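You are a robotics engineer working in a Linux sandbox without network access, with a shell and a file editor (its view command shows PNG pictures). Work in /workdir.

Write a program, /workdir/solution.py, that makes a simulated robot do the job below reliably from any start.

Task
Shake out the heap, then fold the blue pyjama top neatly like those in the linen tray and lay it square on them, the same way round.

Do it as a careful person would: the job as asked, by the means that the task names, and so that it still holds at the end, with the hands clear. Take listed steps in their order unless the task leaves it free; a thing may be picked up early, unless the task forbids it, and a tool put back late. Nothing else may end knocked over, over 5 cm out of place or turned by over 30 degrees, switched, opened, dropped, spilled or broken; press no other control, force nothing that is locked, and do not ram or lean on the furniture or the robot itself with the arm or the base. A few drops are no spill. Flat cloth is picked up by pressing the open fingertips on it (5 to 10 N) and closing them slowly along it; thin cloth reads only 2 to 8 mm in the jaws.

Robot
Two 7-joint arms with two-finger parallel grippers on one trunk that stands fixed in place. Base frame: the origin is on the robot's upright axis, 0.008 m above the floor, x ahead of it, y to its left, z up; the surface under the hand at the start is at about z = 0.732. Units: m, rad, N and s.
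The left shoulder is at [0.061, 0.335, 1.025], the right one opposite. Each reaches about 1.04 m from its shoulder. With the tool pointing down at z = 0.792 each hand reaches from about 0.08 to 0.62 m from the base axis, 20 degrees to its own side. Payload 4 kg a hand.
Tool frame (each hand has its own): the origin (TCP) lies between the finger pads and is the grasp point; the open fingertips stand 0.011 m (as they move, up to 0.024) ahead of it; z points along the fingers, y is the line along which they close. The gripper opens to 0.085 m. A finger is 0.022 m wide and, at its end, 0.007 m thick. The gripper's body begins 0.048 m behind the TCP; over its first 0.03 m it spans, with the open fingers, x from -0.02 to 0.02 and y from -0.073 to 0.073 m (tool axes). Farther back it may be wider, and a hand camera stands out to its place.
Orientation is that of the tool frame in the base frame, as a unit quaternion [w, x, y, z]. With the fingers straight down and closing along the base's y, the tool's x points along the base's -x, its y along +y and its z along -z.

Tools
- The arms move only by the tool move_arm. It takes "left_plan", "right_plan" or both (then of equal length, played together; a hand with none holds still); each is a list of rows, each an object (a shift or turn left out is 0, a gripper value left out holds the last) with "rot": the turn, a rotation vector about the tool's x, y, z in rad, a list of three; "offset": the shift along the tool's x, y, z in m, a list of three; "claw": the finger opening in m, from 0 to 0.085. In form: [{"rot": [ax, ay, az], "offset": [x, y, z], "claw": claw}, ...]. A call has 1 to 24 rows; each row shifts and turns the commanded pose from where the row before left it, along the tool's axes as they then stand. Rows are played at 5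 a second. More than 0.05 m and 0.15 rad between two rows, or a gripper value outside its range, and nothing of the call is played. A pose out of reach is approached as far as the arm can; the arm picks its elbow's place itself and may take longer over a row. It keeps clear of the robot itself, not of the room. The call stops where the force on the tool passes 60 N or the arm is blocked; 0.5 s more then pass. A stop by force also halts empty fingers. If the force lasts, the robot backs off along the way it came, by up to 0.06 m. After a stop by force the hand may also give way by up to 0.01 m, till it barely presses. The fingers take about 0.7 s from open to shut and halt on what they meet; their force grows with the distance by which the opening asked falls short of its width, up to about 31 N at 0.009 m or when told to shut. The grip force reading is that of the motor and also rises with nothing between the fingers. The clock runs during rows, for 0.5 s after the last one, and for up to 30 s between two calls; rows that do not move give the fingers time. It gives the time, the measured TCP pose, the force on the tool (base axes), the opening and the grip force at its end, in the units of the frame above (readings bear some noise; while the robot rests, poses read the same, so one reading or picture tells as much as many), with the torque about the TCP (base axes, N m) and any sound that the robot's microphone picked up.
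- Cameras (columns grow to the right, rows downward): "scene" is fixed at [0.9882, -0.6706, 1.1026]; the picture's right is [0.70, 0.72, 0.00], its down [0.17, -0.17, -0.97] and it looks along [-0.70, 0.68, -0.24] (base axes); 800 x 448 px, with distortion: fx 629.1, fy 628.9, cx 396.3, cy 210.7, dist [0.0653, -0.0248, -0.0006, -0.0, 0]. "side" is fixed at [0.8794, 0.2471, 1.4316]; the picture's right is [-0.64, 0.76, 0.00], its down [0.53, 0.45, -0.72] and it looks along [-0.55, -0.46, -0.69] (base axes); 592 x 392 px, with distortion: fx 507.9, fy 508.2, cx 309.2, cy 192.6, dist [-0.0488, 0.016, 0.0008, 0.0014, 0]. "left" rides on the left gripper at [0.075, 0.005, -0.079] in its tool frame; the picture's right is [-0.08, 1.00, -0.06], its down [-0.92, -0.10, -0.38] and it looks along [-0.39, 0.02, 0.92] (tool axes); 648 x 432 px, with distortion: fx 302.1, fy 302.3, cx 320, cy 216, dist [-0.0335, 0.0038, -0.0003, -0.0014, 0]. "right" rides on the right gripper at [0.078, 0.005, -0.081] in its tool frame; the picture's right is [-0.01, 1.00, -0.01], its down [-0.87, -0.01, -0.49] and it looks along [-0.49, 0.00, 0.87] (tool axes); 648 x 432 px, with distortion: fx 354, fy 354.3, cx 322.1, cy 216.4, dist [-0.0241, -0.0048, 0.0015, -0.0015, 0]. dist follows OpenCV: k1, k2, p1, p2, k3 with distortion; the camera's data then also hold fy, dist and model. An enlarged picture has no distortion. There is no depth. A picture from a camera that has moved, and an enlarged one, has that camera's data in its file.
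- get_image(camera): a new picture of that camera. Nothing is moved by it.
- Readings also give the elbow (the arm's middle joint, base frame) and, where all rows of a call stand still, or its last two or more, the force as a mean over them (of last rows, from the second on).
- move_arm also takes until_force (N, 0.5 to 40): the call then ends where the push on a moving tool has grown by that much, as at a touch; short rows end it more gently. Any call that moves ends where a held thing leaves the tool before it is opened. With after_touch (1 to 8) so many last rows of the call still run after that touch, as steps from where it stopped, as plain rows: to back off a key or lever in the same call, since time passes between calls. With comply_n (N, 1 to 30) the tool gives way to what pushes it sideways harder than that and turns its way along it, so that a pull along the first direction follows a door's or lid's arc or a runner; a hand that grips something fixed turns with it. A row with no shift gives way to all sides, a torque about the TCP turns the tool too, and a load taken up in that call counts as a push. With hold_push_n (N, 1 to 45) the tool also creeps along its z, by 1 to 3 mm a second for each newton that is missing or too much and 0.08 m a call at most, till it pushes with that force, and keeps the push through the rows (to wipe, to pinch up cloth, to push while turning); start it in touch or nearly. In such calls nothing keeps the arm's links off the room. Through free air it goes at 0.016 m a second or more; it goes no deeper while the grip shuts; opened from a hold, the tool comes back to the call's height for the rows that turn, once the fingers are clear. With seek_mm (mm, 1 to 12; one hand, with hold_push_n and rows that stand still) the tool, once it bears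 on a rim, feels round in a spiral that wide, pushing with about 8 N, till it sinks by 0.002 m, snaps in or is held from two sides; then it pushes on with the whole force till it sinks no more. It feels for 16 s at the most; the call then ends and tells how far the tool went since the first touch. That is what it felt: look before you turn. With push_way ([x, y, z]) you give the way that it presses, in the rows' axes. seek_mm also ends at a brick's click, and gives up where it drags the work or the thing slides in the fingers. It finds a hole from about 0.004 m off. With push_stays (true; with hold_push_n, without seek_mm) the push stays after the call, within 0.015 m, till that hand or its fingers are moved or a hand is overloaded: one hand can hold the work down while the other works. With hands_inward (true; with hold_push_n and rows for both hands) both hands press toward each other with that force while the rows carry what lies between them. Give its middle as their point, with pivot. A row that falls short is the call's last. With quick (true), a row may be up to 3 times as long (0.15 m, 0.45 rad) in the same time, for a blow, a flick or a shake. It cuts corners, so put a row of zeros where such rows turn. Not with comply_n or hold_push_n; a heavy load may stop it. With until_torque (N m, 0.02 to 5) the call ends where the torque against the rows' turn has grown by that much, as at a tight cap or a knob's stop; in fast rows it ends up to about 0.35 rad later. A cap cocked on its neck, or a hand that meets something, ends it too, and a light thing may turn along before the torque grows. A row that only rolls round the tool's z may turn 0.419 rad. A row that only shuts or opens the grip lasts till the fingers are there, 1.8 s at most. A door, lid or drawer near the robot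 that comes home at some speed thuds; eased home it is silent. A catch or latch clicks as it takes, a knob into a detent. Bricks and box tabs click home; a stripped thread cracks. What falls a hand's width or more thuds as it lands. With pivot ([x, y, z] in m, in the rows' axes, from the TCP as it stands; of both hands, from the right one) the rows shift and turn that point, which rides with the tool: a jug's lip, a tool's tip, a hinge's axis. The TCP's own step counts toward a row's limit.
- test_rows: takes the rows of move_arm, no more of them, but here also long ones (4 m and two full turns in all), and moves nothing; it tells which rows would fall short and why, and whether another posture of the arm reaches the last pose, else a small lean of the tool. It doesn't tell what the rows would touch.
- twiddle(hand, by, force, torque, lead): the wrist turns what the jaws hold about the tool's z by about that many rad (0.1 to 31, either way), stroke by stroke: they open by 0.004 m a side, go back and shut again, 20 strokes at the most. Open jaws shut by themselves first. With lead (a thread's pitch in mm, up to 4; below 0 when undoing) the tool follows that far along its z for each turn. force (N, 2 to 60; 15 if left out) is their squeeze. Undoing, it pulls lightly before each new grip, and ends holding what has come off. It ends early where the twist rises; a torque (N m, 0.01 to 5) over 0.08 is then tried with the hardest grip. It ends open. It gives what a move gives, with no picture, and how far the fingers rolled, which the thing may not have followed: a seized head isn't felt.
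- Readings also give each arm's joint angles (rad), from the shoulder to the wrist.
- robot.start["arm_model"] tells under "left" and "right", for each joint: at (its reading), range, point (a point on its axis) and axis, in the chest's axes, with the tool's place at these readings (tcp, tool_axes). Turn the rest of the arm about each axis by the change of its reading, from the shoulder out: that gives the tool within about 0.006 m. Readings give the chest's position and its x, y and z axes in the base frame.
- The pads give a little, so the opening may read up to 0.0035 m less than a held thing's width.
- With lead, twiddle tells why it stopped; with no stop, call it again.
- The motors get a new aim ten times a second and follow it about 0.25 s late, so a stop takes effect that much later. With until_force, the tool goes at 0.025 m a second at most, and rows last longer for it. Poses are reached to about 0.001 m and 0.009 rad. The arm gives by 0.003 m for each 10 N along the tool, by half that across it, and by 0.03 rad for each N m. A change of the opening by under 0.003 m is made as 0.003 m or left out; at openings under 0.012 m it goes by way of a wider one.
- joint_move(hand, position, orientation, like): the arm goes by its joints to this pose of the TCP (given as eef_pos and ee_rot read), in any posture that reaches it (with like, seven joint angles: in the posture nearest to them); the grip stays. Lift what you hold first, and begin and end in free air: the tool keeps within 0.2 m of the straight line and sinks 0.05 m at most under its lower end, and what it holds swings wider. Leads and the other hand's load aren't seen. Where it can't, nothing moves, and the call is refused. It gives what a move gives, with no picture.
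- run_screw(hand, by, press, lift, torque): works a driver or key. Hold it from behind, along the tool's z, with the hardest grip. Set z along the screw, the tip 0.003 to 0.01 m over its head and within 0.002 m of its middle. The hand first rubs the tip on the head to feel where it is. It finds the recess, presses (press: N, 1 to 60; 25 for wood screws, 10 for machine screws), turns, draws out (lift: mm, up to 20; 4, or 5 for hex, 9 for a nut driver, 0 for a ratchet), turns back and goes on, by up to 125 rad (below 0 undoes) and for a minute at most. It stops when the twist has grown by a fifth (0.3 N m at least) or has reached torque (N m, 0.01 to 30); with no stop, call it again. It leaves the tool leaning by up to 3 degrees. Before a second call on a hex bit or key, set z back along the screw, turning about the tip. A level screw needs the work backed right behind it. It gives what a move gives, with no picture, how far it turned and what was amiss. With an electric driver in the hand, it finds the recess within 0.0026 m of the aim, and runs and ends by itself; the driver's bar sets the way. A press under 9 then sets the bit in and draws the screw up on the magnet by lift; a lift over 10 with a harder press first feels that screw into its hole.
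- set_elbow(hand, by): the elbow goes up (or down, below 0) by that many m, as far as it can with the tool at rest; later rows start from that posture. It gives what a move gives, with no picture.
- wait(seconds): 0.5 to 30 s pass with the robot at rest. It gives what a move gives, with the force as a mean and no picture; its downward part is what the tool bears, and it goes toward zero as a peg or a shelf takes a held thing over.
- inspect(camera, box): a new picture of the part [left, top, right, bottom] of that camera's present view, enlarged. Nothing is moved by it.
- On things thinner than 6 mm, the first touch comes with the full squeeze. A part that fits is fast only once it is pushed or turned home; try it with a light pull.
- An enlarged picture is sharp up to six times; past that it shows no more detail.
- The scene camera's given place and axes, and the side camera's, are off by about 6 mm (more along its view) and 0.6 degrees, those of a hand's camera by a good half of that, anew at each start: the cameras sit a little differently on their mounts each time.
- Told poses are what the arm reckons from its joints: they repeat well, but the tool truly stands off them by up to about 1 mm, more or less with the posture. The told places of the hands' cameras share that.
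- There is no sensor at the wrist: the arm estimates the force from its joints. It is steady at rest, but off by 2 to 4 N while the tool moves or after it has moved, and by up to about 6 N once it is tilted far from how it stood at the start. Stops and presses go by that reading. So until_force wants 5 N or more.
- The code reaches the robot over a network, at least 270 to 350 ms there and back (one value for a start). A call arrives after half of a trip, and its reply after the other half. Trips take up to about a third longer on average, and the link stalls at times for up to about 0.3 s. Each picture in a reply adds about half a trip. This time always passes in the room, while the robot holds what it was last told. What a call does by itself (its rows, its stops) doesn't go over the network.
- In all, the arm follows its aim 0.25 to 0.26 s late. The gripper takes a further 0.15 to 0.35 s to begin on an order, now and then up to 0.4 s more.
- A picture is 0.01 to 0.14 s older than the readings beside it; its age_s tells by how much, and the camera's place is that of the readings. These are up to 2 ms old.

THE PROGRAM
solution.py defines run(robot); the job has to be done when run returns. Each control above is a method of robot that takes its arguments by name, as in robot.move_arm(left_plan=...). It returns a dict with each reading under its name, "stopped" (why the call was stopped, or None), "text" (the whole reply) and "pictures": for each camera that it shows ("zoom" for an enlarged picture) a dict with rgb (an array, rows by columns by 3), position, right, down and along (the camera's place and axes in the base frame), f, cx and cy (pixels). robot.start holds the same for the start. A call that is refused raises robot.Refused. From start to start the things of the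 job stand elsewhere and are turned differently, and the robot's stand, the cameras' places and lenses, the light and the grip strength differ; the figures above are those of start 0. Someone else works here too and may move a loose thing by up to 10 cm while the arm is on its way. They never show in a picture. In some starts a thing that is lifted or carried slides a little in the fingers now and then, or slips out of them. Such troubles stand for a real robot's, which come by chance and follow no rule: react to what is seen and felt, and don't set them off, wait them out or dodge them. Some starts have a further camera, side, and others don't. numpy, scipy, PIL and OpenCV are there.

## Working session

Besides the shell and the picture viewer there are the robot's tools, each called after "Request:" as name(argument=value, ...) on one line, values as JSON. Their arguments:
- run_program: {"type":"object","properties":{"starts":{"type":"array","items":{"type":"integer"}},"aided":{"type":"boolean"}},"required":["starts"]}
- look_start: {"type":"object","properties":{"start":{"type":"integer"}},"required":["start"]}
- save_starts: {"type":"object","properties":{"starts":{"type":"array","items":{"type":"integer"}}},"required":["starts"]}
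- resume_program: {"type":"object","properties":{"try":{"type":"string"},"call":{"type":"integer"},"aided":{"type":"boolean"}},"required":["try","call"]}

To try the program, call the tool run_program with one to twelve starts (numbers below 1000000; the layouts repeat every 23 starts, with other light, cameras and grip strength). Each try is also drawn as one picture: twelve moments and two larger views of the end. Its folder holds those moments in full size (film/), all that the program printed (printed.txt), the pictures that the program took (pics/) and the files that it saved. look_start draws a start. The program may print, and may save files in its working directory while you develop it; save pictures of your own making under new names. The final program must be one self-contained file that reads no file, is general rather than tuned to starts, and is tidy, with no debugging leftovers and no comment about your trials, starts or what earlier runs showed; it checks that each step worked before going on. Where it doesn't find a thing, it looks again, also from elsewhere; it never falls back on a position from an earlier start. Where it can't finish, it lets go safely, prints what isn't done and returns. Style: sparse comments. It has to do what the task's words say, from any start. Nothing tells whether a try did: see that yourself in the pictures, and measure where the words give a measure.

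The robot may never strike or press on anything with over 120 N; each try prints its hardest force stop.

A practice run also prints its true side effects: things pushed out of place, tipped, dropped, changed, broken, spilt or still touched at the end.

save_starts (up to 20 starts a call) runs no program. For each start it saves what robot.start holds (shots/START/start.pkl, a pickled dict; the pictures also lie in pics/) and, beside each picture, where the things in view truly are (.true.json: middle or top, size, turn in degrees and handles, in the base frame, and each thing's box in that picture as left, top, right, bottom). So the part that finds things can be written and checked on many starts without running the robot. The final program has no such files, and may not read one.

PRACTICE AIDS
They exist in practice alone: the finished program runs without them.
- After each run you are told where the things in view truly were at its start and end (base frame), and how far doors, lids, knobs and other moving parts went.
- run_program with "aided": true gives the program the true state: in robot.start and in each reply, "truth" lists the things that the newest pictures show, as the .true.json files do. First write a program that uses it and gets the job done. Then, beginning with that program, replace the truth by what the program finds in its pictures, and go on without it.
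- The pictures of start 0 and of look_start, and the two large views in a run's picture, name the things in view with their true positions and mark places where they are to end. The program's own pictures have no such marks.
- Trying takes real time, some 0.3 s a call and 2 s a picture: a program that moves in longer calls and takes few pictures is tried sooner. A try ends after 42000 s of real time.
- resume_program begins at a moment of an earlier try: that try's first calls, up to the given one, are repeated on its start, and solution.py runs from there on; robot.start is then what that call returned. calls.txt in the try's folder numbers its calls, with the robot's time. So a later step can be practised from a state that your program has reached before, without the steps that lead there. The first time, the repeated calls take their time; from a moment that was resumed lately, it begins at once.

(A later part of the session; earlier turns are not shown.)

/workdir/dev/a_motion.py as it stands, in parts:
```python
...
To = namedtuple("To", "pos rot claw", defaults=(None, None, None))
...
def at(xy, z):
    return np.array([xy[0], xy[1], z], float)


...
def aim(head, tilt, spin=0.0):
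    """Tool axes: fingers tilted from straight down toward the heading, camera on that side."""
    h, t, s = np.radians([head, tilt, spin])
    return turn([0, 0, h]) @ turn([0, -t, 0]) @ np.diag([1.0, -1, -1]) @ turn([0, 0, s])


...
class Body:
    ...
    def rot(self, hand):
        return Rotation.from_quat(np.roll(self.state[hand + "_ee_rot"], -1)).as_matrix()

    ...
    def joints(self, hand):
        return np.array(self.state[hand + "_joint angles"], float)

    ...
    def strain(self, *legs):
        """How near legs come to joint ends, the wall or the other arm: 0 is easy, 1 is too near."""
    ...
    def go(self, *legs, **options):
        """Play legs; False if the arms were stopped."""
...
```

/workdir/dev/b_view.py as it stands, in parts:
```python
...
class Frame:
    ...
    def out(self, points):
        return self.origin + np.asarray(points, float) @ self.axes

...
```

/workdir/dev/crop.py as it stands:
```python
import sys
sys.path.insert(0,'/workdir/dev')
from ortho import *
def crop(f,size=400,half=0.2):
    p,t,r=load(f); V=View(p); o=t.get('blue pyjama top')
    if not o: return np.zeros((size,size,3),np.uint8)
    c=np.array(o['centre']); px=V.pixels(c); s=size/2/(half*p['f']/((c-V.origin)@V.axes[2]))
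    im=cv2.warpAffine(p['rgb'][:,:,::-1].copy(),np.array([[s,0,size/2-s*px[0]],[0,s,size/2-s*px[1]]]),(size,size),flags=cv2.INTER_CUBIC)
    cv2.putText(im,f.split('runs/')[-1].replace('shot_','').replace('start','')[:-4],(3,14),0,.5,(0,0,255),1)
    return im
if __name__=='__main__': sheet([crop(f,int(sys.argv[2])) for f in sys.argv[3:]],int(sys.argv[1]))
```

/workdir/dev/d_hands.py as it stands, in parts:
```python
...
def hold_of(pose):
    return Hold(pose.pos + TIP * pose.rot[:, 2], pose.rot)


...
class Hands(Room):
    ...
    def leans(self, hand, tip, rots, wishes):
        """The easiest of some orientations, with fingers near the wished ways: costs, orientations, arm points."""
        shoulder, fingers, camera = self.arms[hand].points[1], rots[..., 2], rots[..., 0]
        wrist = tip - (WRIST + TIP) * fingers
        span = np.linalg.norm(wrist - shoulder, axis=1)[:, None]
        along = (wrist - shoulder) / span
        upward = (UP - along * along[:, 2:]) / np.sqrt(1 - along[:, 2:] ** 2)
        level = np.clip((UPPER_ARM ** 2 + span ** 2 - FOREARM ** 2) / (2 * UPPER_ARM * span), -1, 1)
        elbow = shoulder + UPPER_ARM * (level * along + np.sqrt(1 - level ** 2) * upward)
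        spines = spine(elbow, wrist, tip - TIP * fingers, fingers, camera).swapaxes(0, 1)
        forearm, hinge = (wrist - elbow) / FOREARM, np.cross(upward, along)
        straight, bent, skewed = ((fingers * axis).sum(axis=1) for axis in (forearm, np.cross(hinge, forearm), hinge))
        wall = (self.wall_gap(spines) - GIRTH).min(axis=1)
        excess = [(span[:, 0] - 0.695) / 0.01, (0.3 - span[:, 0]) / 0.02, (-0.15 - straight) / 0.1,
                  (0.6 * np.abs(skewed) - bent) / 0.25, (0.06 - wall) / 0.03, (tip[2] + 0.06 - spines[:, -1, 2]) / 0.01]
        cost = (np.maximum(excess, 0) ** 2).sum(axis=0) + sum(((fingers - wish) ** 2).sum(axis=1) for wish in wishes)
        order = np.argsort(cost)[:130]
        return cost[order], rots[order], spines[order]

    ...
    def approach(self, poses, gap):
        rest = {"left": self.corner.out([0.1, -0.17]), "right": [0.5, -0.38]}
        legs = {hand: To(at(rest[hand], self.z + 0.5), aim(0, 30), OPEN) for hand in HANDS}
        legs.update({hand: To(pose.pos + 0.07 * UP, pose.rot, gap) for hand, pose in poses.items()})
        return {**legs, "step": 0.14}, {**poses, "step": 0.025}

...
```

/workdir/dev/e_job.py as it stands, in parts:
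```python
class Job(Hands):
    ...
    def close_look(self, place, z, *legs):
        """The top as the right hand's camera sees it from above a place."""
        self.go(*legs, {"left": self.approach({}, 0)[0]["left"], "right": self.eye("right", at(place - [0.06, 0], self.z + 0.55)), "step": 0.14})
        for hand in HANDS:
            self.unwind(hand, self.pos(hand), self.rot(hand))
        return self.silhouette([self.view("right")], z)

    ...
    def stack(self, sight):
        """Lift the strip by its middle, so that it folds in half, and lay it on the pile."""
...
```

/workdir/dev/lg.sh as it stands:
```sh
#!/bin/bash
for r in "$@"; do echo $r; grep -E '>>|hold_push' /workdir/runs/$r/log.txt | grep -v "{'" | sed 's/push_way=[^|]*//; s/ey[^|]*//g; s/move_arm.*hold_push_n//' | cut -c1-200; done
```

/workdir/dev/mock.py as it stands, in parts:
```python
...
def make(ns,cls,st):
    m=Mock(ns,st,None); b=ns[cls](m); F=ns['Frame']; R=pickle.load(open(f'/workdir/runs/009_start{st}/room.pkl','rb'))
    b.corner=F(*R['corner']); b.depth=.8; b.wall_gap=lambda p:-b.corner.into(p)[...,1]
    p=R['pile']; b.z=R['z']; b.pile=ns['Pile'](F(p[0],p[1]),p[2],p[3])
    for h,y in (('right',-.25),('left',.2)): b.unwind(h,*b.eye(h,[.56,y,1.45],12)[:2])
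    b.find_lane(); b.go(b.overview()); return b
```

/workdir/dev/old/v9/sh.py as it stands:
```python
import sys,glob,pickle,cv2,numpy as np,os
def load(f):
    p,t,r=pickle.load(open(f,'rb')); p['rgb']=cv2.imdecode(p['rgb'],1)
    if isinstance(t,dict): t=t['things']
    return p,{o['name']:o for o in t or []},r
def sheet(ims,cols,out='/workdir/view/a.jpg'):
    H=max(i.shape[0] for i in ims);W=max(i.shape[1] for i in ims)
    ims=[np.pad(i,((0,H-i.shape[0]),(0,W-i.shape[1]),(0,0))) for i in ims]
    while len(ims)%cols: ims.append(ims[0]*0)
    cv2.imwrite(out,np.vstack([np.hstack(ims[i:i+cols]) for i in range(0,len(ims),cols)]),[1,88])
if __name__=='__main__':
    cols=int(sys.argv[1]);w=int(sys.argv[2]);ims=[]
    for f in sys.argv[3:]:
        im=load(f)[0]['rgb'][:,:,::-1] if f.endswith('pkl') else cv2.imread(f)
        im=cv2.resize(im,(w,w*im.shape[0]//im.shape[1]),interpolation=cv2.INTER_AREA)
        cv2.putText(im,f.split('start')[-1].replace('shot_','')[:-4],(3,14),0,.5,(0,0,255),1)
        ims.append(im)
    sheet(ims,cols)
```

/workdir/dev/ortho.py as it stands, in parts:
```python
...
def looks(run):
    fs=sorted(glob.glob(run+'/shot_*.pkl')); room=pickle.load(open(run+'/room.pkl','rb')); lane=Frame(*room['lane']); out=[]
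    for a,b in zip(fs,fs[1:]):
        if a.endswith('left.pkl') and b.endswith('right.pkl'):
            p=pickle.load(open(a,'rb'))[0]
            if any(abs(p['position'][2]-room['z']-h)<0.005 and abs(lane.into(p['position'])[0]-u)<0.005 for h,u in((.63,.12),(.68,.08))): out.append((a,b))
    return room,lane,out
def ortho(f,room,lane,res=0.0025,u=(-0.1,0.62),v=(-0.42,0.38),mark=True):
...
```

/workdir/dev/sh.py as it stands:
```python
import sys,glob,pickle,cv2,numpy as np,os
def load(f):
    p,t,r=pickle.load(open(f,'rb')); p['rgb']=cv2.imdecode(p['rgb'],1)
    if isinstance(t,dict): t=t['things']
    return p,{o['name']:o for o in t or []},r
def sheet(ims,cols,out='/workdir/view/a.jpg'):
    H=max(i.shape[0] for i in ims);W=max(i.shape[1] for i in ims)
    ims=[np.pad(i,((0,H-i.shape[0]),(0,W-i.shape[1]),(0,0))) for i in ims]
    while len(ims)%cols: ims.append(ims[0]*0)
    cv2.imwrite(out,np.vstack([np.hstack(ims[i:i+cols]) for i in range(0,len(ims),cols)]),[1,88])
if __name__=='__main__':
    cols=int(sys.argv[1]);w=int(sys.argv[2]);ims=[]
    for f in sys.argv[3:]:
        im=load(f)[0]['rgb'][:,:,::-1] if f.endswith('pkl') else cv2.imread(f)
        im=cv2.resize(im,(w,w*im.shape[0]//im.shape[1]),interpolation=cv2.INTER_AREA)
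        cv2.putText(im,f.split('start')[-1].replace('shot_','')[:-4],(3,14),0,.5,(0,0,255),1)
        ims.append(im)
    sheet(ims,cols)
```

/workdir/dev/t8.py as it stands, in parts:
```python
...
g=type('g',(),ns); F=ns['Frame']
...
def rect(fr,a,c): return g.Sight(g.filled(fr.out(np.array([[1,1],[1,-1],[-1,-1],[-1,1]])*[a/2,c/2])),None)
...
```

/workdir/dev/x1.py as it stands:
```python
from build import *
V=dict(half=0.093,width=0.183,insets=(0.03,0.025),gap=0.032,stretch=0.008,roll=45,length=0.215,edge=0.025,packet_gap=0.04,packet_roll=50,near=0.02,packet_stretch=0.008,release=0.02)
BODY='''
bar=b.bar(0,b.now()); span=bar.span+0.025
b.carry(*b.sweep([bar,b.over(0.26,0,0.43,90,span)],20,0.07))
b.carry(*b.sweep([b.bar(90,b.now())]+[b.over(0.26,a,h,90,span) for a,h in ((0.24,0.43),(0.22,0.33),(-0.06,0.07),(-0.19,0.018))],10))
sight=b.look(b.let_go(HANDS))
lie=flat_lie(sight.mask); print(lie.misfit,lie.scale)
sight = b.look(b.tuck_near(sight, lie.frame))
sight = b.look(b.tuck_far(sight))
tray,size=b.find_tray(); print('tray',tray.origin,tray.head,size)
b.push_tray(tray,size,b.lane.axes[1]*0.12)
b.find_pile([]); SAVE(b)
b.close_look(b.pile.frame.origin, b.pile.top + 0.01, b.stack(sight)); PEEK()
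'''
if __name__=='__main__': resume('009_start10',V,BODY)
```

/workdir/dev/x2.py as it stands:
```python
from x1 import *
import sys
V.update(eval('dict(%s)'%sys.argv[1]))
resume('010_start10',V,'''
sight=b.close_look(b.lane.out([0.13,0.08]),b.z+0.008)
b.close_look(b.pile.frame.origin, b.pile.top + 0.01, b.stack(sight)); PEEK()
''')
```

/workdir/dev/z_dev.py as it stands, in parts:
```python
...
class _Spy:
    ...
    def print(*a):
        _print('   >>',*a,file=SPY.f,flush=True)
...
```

```bash
cd /workdir; dev/lg.sh 012_start10; python3 dev/crop.py 5 360 $(ls runs/012_start10/shot_* | sed -n '4,6p;8,9p')
```

```text
012_start10
   >> strip [0.401 0.211] 97.5
   >> Traceback (most recent call last):Traceback (most recent call last):
  File "/workdir/dev/crop.py", line 11, in <module>
    if __name__=='__main__': sheet([crop(f,int(sys.argv[2])) for f in sys.argv[3:]],int(sys.argv[1]))
                             ~~~~~^^^^^^^^^^^^^^^^^^^^^^^^^^^^^^^^^^^^^^^^^^^^^^^^^^^^^^^^^^^^^^^^^^^
  File "/workdir/dev/sh.py", line 7, in sheet
    H=max(i.shape[0] for i in ims);W=max(i.shape[1] for i in ims)
ValueError: max() iterable argument is empty
```

View /workdir/view/a.jpg

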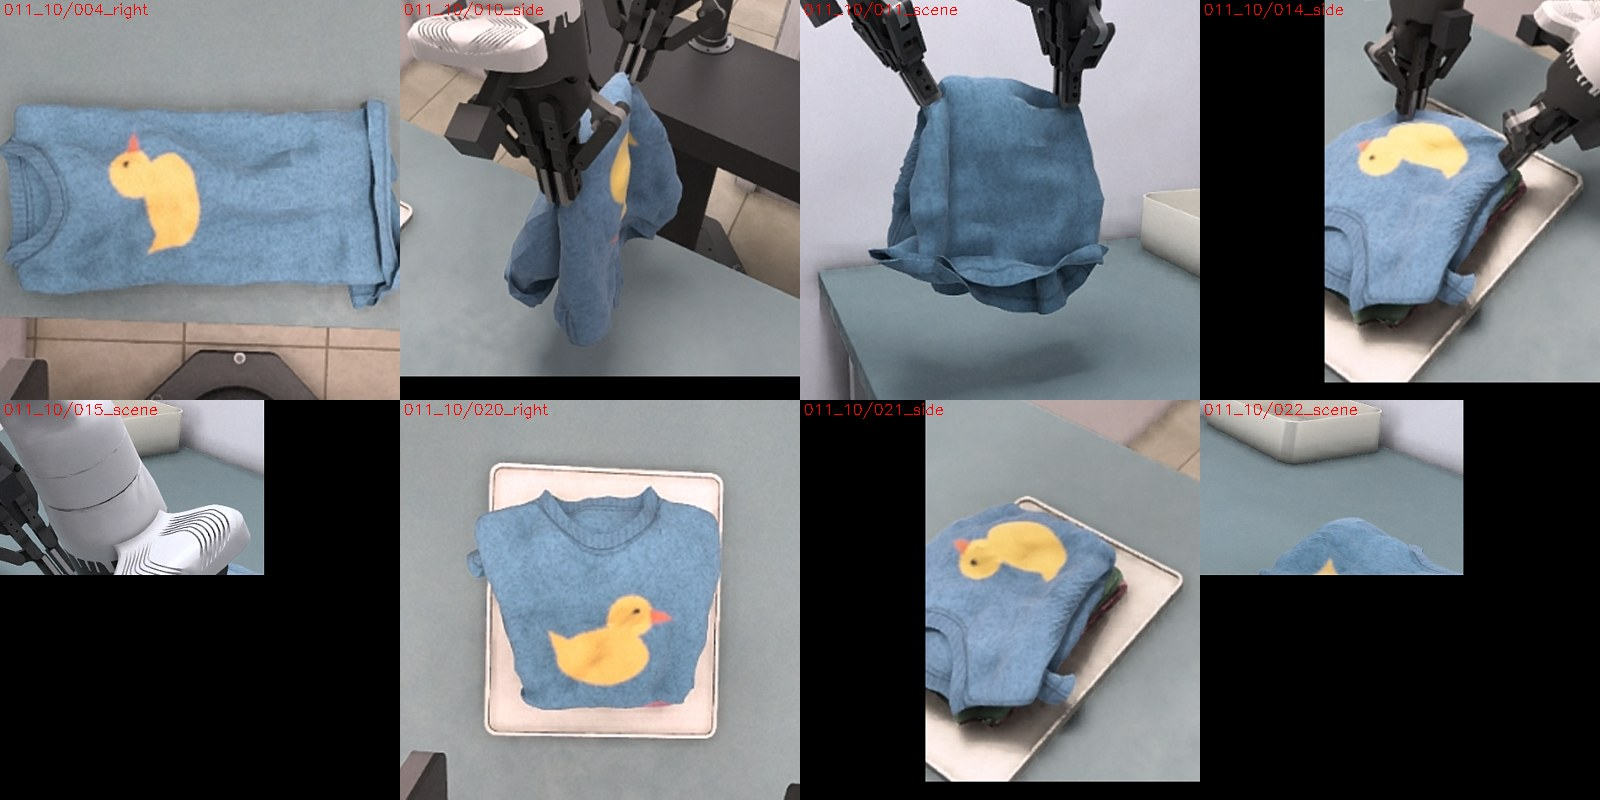

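```bash
cd /workdir/dev && cat > t9.py <<'E'
exec(open('t8.py').read().split('for st in')[0])
b=make(ns,'Job',10); lane=b.lane
for u0 in (0.13,0.2):
  for tl,tr in ((12,-13),(22,-8),(32,-3),(32,-8),(42,-3),(42,2)):
    b=make(ns,'Job',10)
    P={}
    for h,du,t in (('left',-.052,tl),('right',.052,tr)):
        r=g.aim(lane.head,t); P[h]=g.To(g.at(lane.out([u0+du,.08]),b.z+.012)-g.TIP*r[:,2],r)
    c=[b.leans(h,g.hold_of(P[h]).tip,P[h].rot[None],[P[h].rot[:,2]])[0] for h in P]
    s=b.strain(*b.approach(P,0)); print(u0,tl,tr,round(s,2),b.tightest,c,end=' ')
    if s<1: b.go(*b.approach(P,0)); print(b.joints('left'),b.joints('right'),round(b.strain({'left':g.To()}),2))
    else: print()
E
python3 t9.py
```

```text
0.13 12 -13 0.9 the other arm [array([0.]), array([8.92])] [ 0.64  0.66 -0.    1.96  0.37  0.39 -1.05] [ 0.6   1.32 -0.2   0.4   0.06  1.61 -0.6 ] 0.8
0.13 22 -8 0.81 the other arm [array([0.03]), array([0.42])] [ 0.9   0.66  0.21  2.1   0.88  0.19 -1.67] [ 0.6   1.21 -0.2   0.65  0.11  1.4  -0.64] 0.6
0.13 32 -3 0.7 the other arm [array([2.08]), array([0.])] [ 0.94  0.7   0.11  2.22  1.87  0.38 -2.76] [ 0.61  1.13 -0.2   0.83  0.16  1.24 -0.69] 0.37
0.13 32 -8 0.56 the other arm [array([2.08]), array([0.42])] [ 0.94  0.7   0.11  2.22  1.87  0.38 -2.76] [ 0.6   1.21 -0.2   0.65  0.11  1.4  -0.64] 0.11
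0.13 42 -3 0.7 the left arm's joints [array([6.37]), array([0.])] [ 0.88  0.8  -0.12  2.29  2.01  0.79 -3.01] [ 0.61  1.13 -0.2   0.83  0.16  1.24 -0.69] 0.7
0.13 42 2 0.7 the left arm's joints [array([6.37]), array([0.])] [ 0.88  0.8  -0.12  2.29  2.01  0.79 -3.01] [ 0.63  1.07 -0.2   0.98  0.22  1.09 -0.75] 0.7
0.2 12 -13 120.17 the right arm's reach [array([0.]), array([82.68])] 
0.2 22 -8 117.33 the right arm's reach [array([0.]), array([43.14])] 
0.2 32 -3 69.01 the right arm's reach [array([1.3]), array([16.77])] 
0.2 32 -8 117.33 the right arm's reach [array([1.3]), array([43.14])] 
0.2 42 -3 69.01 the right arm's reach [array([5.7]), array([16.77])] 
0.2 42 2 0.58 the other arm [array([5.7]), array([2.75])] [ 0.8   0.81  0.    2.17  2.1   0.63 -2.92] [ 0.6   1.25 -0.18  0.55  0.19  1.32 -0.64] 0.24
```

```bash
cd /workdir/dev && sed -i 's/To(pose.pos + 0.07 \* UP, pose.rot, gap)/To(pose.pos + 0.02 * UP - 0.06 * pose.rot[:, 2], pose.rot, gap)/' d_hands.py && sed -i 's/(0.6 \* np.abs(skewed) - bent) \/ 0.25/(0.6 * np.abs(skewed) - bent) \/ 0.4/' d_hands.py && cat > t10.py <<'E'
exec(open('t8.py').read().split('for st in')[0])
V.update(eval('dict(%s)'%sys.argv[1]))
b=make(ns,'Job',10); lane=b.lane;b.silhouette=lambda *a:None; b.view=lambda h:None
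b.pile=b.pile._replace(frame=F([.687,-.29],5)); b.close_look(b.lane.out([0.13,0.08]),0)
b.close_look(b.pile.frame.origin,0,b.stack(rect(F(lane.out([.128,.08]),lane.head+93),.415,.178)))
E
A="edge=0.036,near=0.015,packet_stretch=0.003,packet_gap=0.075,closing=5,force=8,packet_roll=60"; python3 t10.py $A | sed 's/array//g'; python3 x2.py $A
```

```text
strip [0.42 0.18] 97.0
   {'left': (([0.46, 0.07, 1.05]), 'yaw', 7, ([ 0.64, -0.04, -0.77])), 'right': (([0.56, 0.09, 1.05]), 'yaw', 7, ([ 0.02,  0.26, -0.97]))}
   {'left': (([ 0.59, -0.24,  0.81]), 'yaw', -111, ([ 0.48, -0.52, -0.71])), 'right': (([ 0.6 , -0.35,  0.81]), 'yaw', -87, ([ 0.49,  0.11, -0.87]))}
```

```bash
cd /workdir/dev && A="edge=0.036,near=0.02,packet_stretch=0.003,packet_gap=0.075,closing=5,force=8,packet_roll=40"; python3 t10.py $A | sed 's/array//g'; python3 x2.py $A
```

```text
strip [0.42 0.18] 97.0
   {'left': (([0.46, 0.07, 1.05]), 'yaw', 7, ([ 0.64, -0.04, -0.77])), 'right': (([0.56, 0.09, 1.05]), 'yaw', 7, ([ 0.02,  0.26, -0.97]))}
   {'left': (([ 0.6 , -0.24,  0.81]), 'yaw', -101, ([ 0.48, -0.52, -0.71])), 'right': (([ 0.61, -0.35,  0.81]), 'yaw', -86, ([ 0.49,  0.11, -0.87]))}
```

Request:
resume_program(try="010_start10", call=98, aided=true)

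```text
start 10: the program ran to its end; ended at 279 s after 16 calls; force stops 0; side effects: pj tray was pushed out of place; picture: runs/013_start10/film.png
truly, at the start (base frame, m): blue pyjama top middle [0.609, -0.024, 0.777], its own corners (two of the hem, then the upper outer ends) [[0.57, -0.015, 0.748], [0.643, -0.002, 0.748], [0.679, -0.015, 0.751], [0.59, 0.066, 0.748]], the middle of its top edge [0.692, -0.022, 0.765], 20% lying open
truly, at the end (base frame, m): blue pyjama top middle [0.67, -0.293, 0.813], its own corners (two of the hem, then the upper outer ends) [[0.728, -0.185, 0.809], [0.733, -0.365, 0.796], [0.72, -0.292, 0.814], [0.697, -0.303, 0.808]], the middle of its top edge [0.767, -0.278, 0.798], 26% lying open; folded green pyjama top middle [0.687, -0.29, 0.783], turned -85.0 degrees; folded pink pyjama top middle [0.687, -0.298, 0.762], turned -87.0 degrees; linen tray middle [0.687, -0.295, 0.752], turned -86.0 degrees
^^^^^^^^^^^^^^^^^^^^^^^^
  File "solution.py", line 184, in go
    return all(self.go(leg, **options) for leg in legs)
  File "solution.py", line 184, in <genexpr>
    return all(self.go(leg, **options) for leg in legs)
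               ~~~~~~~^^^^^^^^^^^^^^^^
  File "solution.py", line 188, in go
    raise Stuck(f"a move is barred by {self.tightest}")
<run_path>.Stuck: a move is barred by the wall

real 392
```

```bash
cd /workdir; dev/lg.sh 013_start10; python3 dev/crop.py 5 360 $(ls runs/013_start10/shot_* | sed -n '4,6p;8,9p')
```

```text
013_start10
   >> strip [0.402 0.21 ] 97.5
#6 [103s] t=256.7 =8 | L [0.451 0.076 0.776] F[ 1.  -2.7  8.2] w8.3 | R [0.558 0.095 0.776] F[-1.1  2.5  9.2] w6.8 
   >> BARRED the wall 2
   >> BARRED the wall 1
   >> Traceback (most recent call last):
```

View /workdir/view/a.jpg

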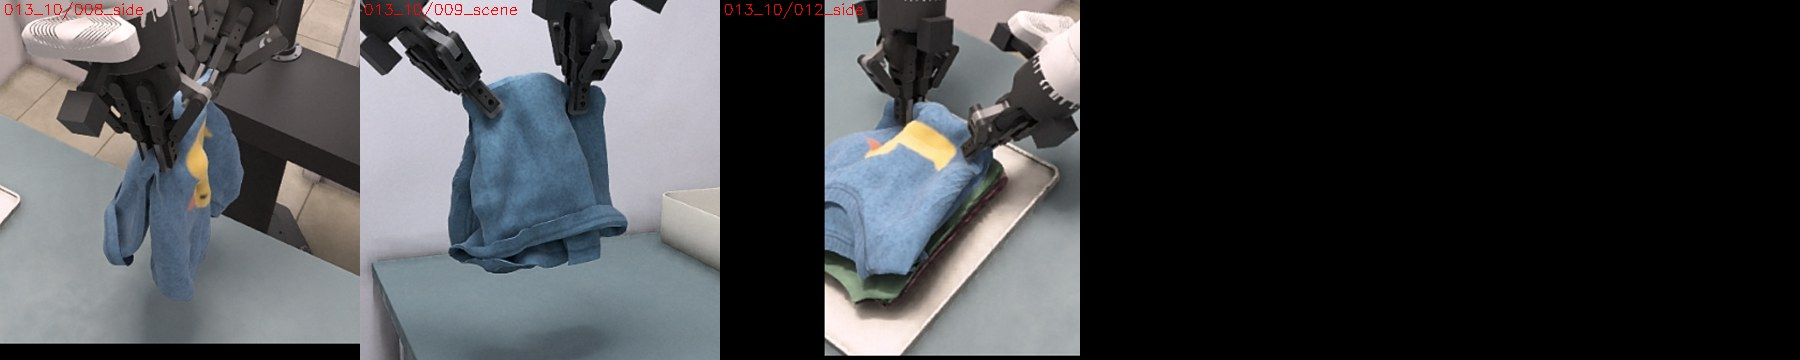

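```bash
cd /workdir; ls runs/013_start10/film; python3 dev/sh.py 2 800 $(ls runs/013_start10/film/*.png | tail -2); grep -v '!!' runs/013_start10/log.txt | grep move | sed 's/F\[[^]]*\]//g' | cut -c1-260
```

```text
00_240s.png
01_240s.png
02_257s.png
03_257s.png
04_257s.png
05_261s.png
06_261s.png
07_272s.png
08_272s.png
09_272s.png
10_279s.png
11_279s.png
#3 [4s] t=245.7 move_arm left_plan=3 right_plan=3 quick=True | L [0.463 0.338 1.247]  w85.2 ey0.34 q[ 0.1 -0.1  0.1  1.5  0.   1.3  0. ] | R [0.414 0.084 1.189]  w85.2 ey-0.20 q[ 0.9  0.4 -0.3  1.   0.5  1.6 -1.1]
#5 [19s] t=251.5 move_arm left_plan=8 right_plan=8 quick=True | L [0.447 0.077 0.78 ]  w75.1 ey0.01 q[ 1.5  0.9  0.8  2.2  1.3 -0.1 -2.4] | R [0.562 0.092 0.782]  w75.1 ey-0.13 q[ 0.6  1.2 -0.4  0.8  0.3  1.3 -0.7]
#6 [103s] t=256.7 move_arm left_plan=9 right_plan=9 hold_push_n=8 push_way=[-0.24997702528740248, -0.0051874096583279326, 0.9682378724303498] | L [0.451 0.076 0.776]  w8.3 ey-0.00 q[ 1.5  0.9  0.9  2.2  1.3 -0.2 -2.4] | R [0.558 0.095 0.776]  w6.8 ey-0.13 q[ 0
#7 [178s] t=260.2 move_arm left_plan=11 right_plan=11 | L [0.446 0.078 1.059]  w8.0 ey0.31 q[ 1.2  0.1  0.3  2.1  0.9  0.7 -1.7] | R [0.558 0.088 1.061]  w6.0 ey-0.21 q[ 0.4  0.8 -0.5  0.7  0.2  1.5 -0.6]
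#10 [257s] t=266.5 move_arm left_plan=17 right_plan=17 | L [ 0.79  -0.214  1.036]  w7.7 ey0.24 q[ 0.3  1.1 -0.9  0.8  0.7  0.4  0.9] | R [ 0.798 -0.328  1.042]  w6.0 ey-0.33 q[ 0.   0.6  0.   1.3 -0.   0.6 -1.5]
#11 [323s] t=271.0 move_arm left_plan=17 right_plan=17 | L [ 0.582 -0.237  0.821]  w8.0 ey0.05 q[ 1.   1.   0.2  1.5  0.5 -0.3  0.4] | R [ 0.594 -0.352  0.827]  w6.0 ey-0.43 q[-0.4  0.6 -0.3  2.  -0.1  0.  -1.3]
#14 [363s] t=273.6 move_arm left_plan=1 right_plan=1 | L [ 0.582 -0.238  0.821]  w35.2 ey0.05 q[ 1.   1.   0.2  1.5  0.5 -0.3  0.4] | R [ 0.593 -0.352  0.827]  w34.8 ey-0.43 q[-0.4  0.6 -0.3  2.  -0.1  0.  -1.3]
#15 [390s] t=275.8 move_arm left_plan=3 right_plan=3 | L [ 0.561 -0.215  0.877]  w34.8 ey0.09 q[ 0.9  0.8  0.2  1.6  0.6 -0.2  0.4] | R [ 0.573 -0.357  0.891]  w34.8 ey-0.42 q[-0.5  0.5 -0.4  2.  -0.1  0.2 -1.3]
#16 [392s] t=278.7 joint_move hand=right | R [ 0.573 -0.356  0.892]  w34.8 ey-0.38 q[-0.2  0.4 -0.1  2.  -0.7  0.2 -0.7]
    raise Stuck(f"a move is barred by {self.tightest}")
<run_path>.Stuck: a move is barred by the wall
```

View /workdir/view/a.jpg

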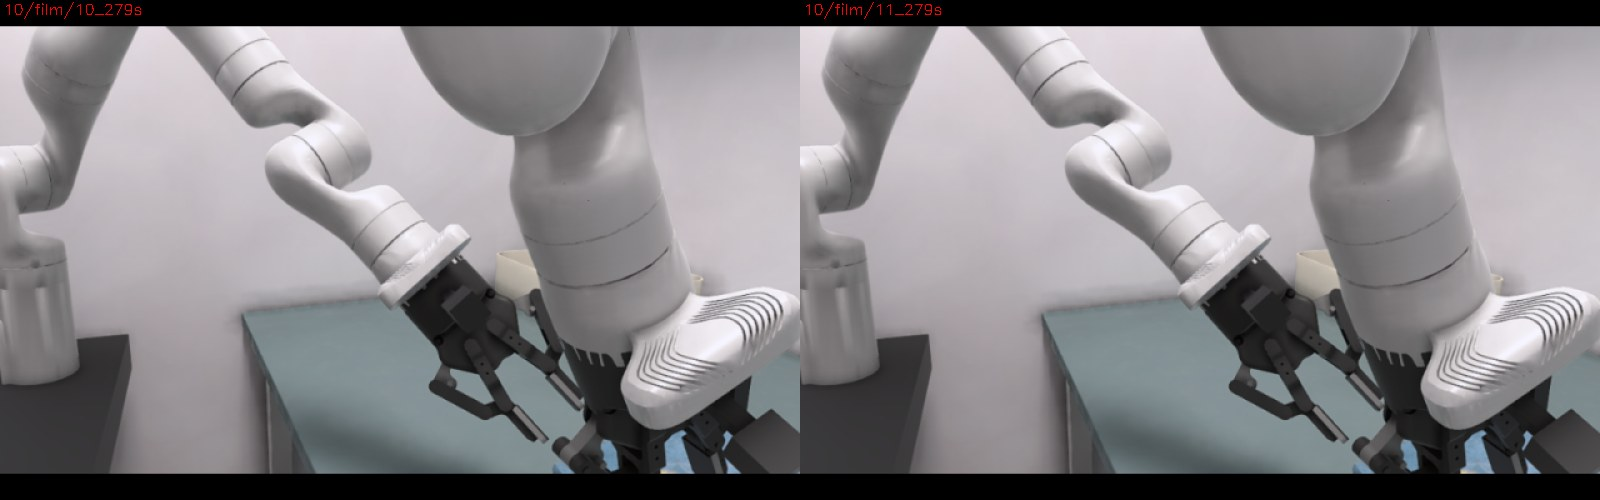

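```bash
cd /workdir; python3 -c "
import cv2
im=cv2.imread('runs/013_start10/film.png'); print(im.shape); h=im.shape[0]; cv2.imwrite('view/a.jpg',im[int(h*0.58):])"
```

```text
(1000, 1280, 3)
```

View /workdir/view/a.jpg

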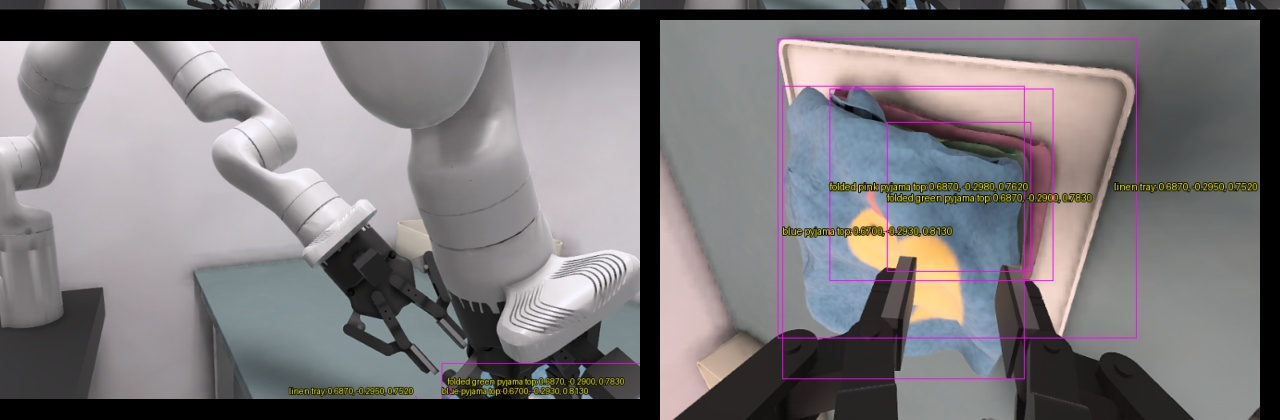

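```bash
cd /workdir; for s in 8 9 10 11 12 13 14 15 16 17 18 19; do echo -n "$s: "; grep -E '>> (span|creased|STUCK)' runs/009_start$s/log.txt | python3 -c "
import sys,re
for l in sys.stdin:
    l=re.sub(r'(\d\.\d{3})\d+',r'\1',l.strip()[3:]).replace('creased','| c').replace('span','s').replace('0.','.').replace('[-.207  .153]','HEM').replace('[.164 .134]','SH').replace('None','')
    print(l[:24],end=' ')
print()"; done; cat > dev/firsts.py <<'E'
from ortho import *
n=int(sys.argv[1]); ims=[]
for run in sys.argv[2:]:
    room,lane,L=looks(run); row=[ortho(a,room,lane,res=0.0042,u=(-0.03,0.55),v=(-0.35,0.32)) for a,b in L[1:n+1]]
    ims+=row+[ims[0]*0 if ims else row[0]*0]*(n-len(row))
sheet(ims,n if n>6 else 2*n)
E
python3 dev/firsts.py 5 runs/009_start{8,9,10,11,12,13,14,15,16,17,18,19}
```

```text
8: | c .022 .597 | c .018 .836 STUCK the top slipped fr | c .019 .690 | c .024 .818 s .377 .405  | c .005 .968 s .269 .285 HEM 
9: | c .024 .541 | c .016 .825 s .389 .409  | c .019 .828 | c .025 .817 s .406 .470  | c .005 1.014 s .261 .275 SH 
10: | c .027 .570 | c .012 .850 s .372 .390  | c .009 .928 s .254 .254 HEM 
11: | c .028 .535 | c .027 .780 s .385 .460  | c .008 .930 s .247 .248 SH | c .008 .945 STUCK the top slipped fr | c .021 .752 
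12: | c .027 .566 | c .018 .789 STUCK the top slipped fr | c .019 .770 | c .006 .938 s .239 .260 SH 
13: | c .028 .501 | c .017 .757 s .293 .310  | c .011 .906 | c .014 .914 s .403 .454  | c .011 .957 s .256 .277 SH 
14: | c .030 .568 | c .015 .904 s .401 .458  | c .009 .969 s .261 .290 HEM 
15: | c .030 .626 | c .013 .847 s .394 .426  | c .005 .993 s .278 .302 HEM 
16: | c .029 .565 | c .022 .668 | c .026 .740 s .326 .345  | c .009 .954 s .257 .280 HEM | c .010 .951 s .282 .288 HEM 
17: | c .025 .525 | c .012 .850 s .385 .410  | c .010 .963 s .268 .287 HEM 
18: | c .023 .595 STUCK the fingers caught | c .023 .588 | c .026 .634 | c .025 .832 s .415 .469  | c .010 .959 s .273 .293 HEM 
19: | c .026 .606 | c .022 .747 s .350 .393  | c .016 .916 s .425 .469  | c .006 .999 s .273 .287 HEM 
```

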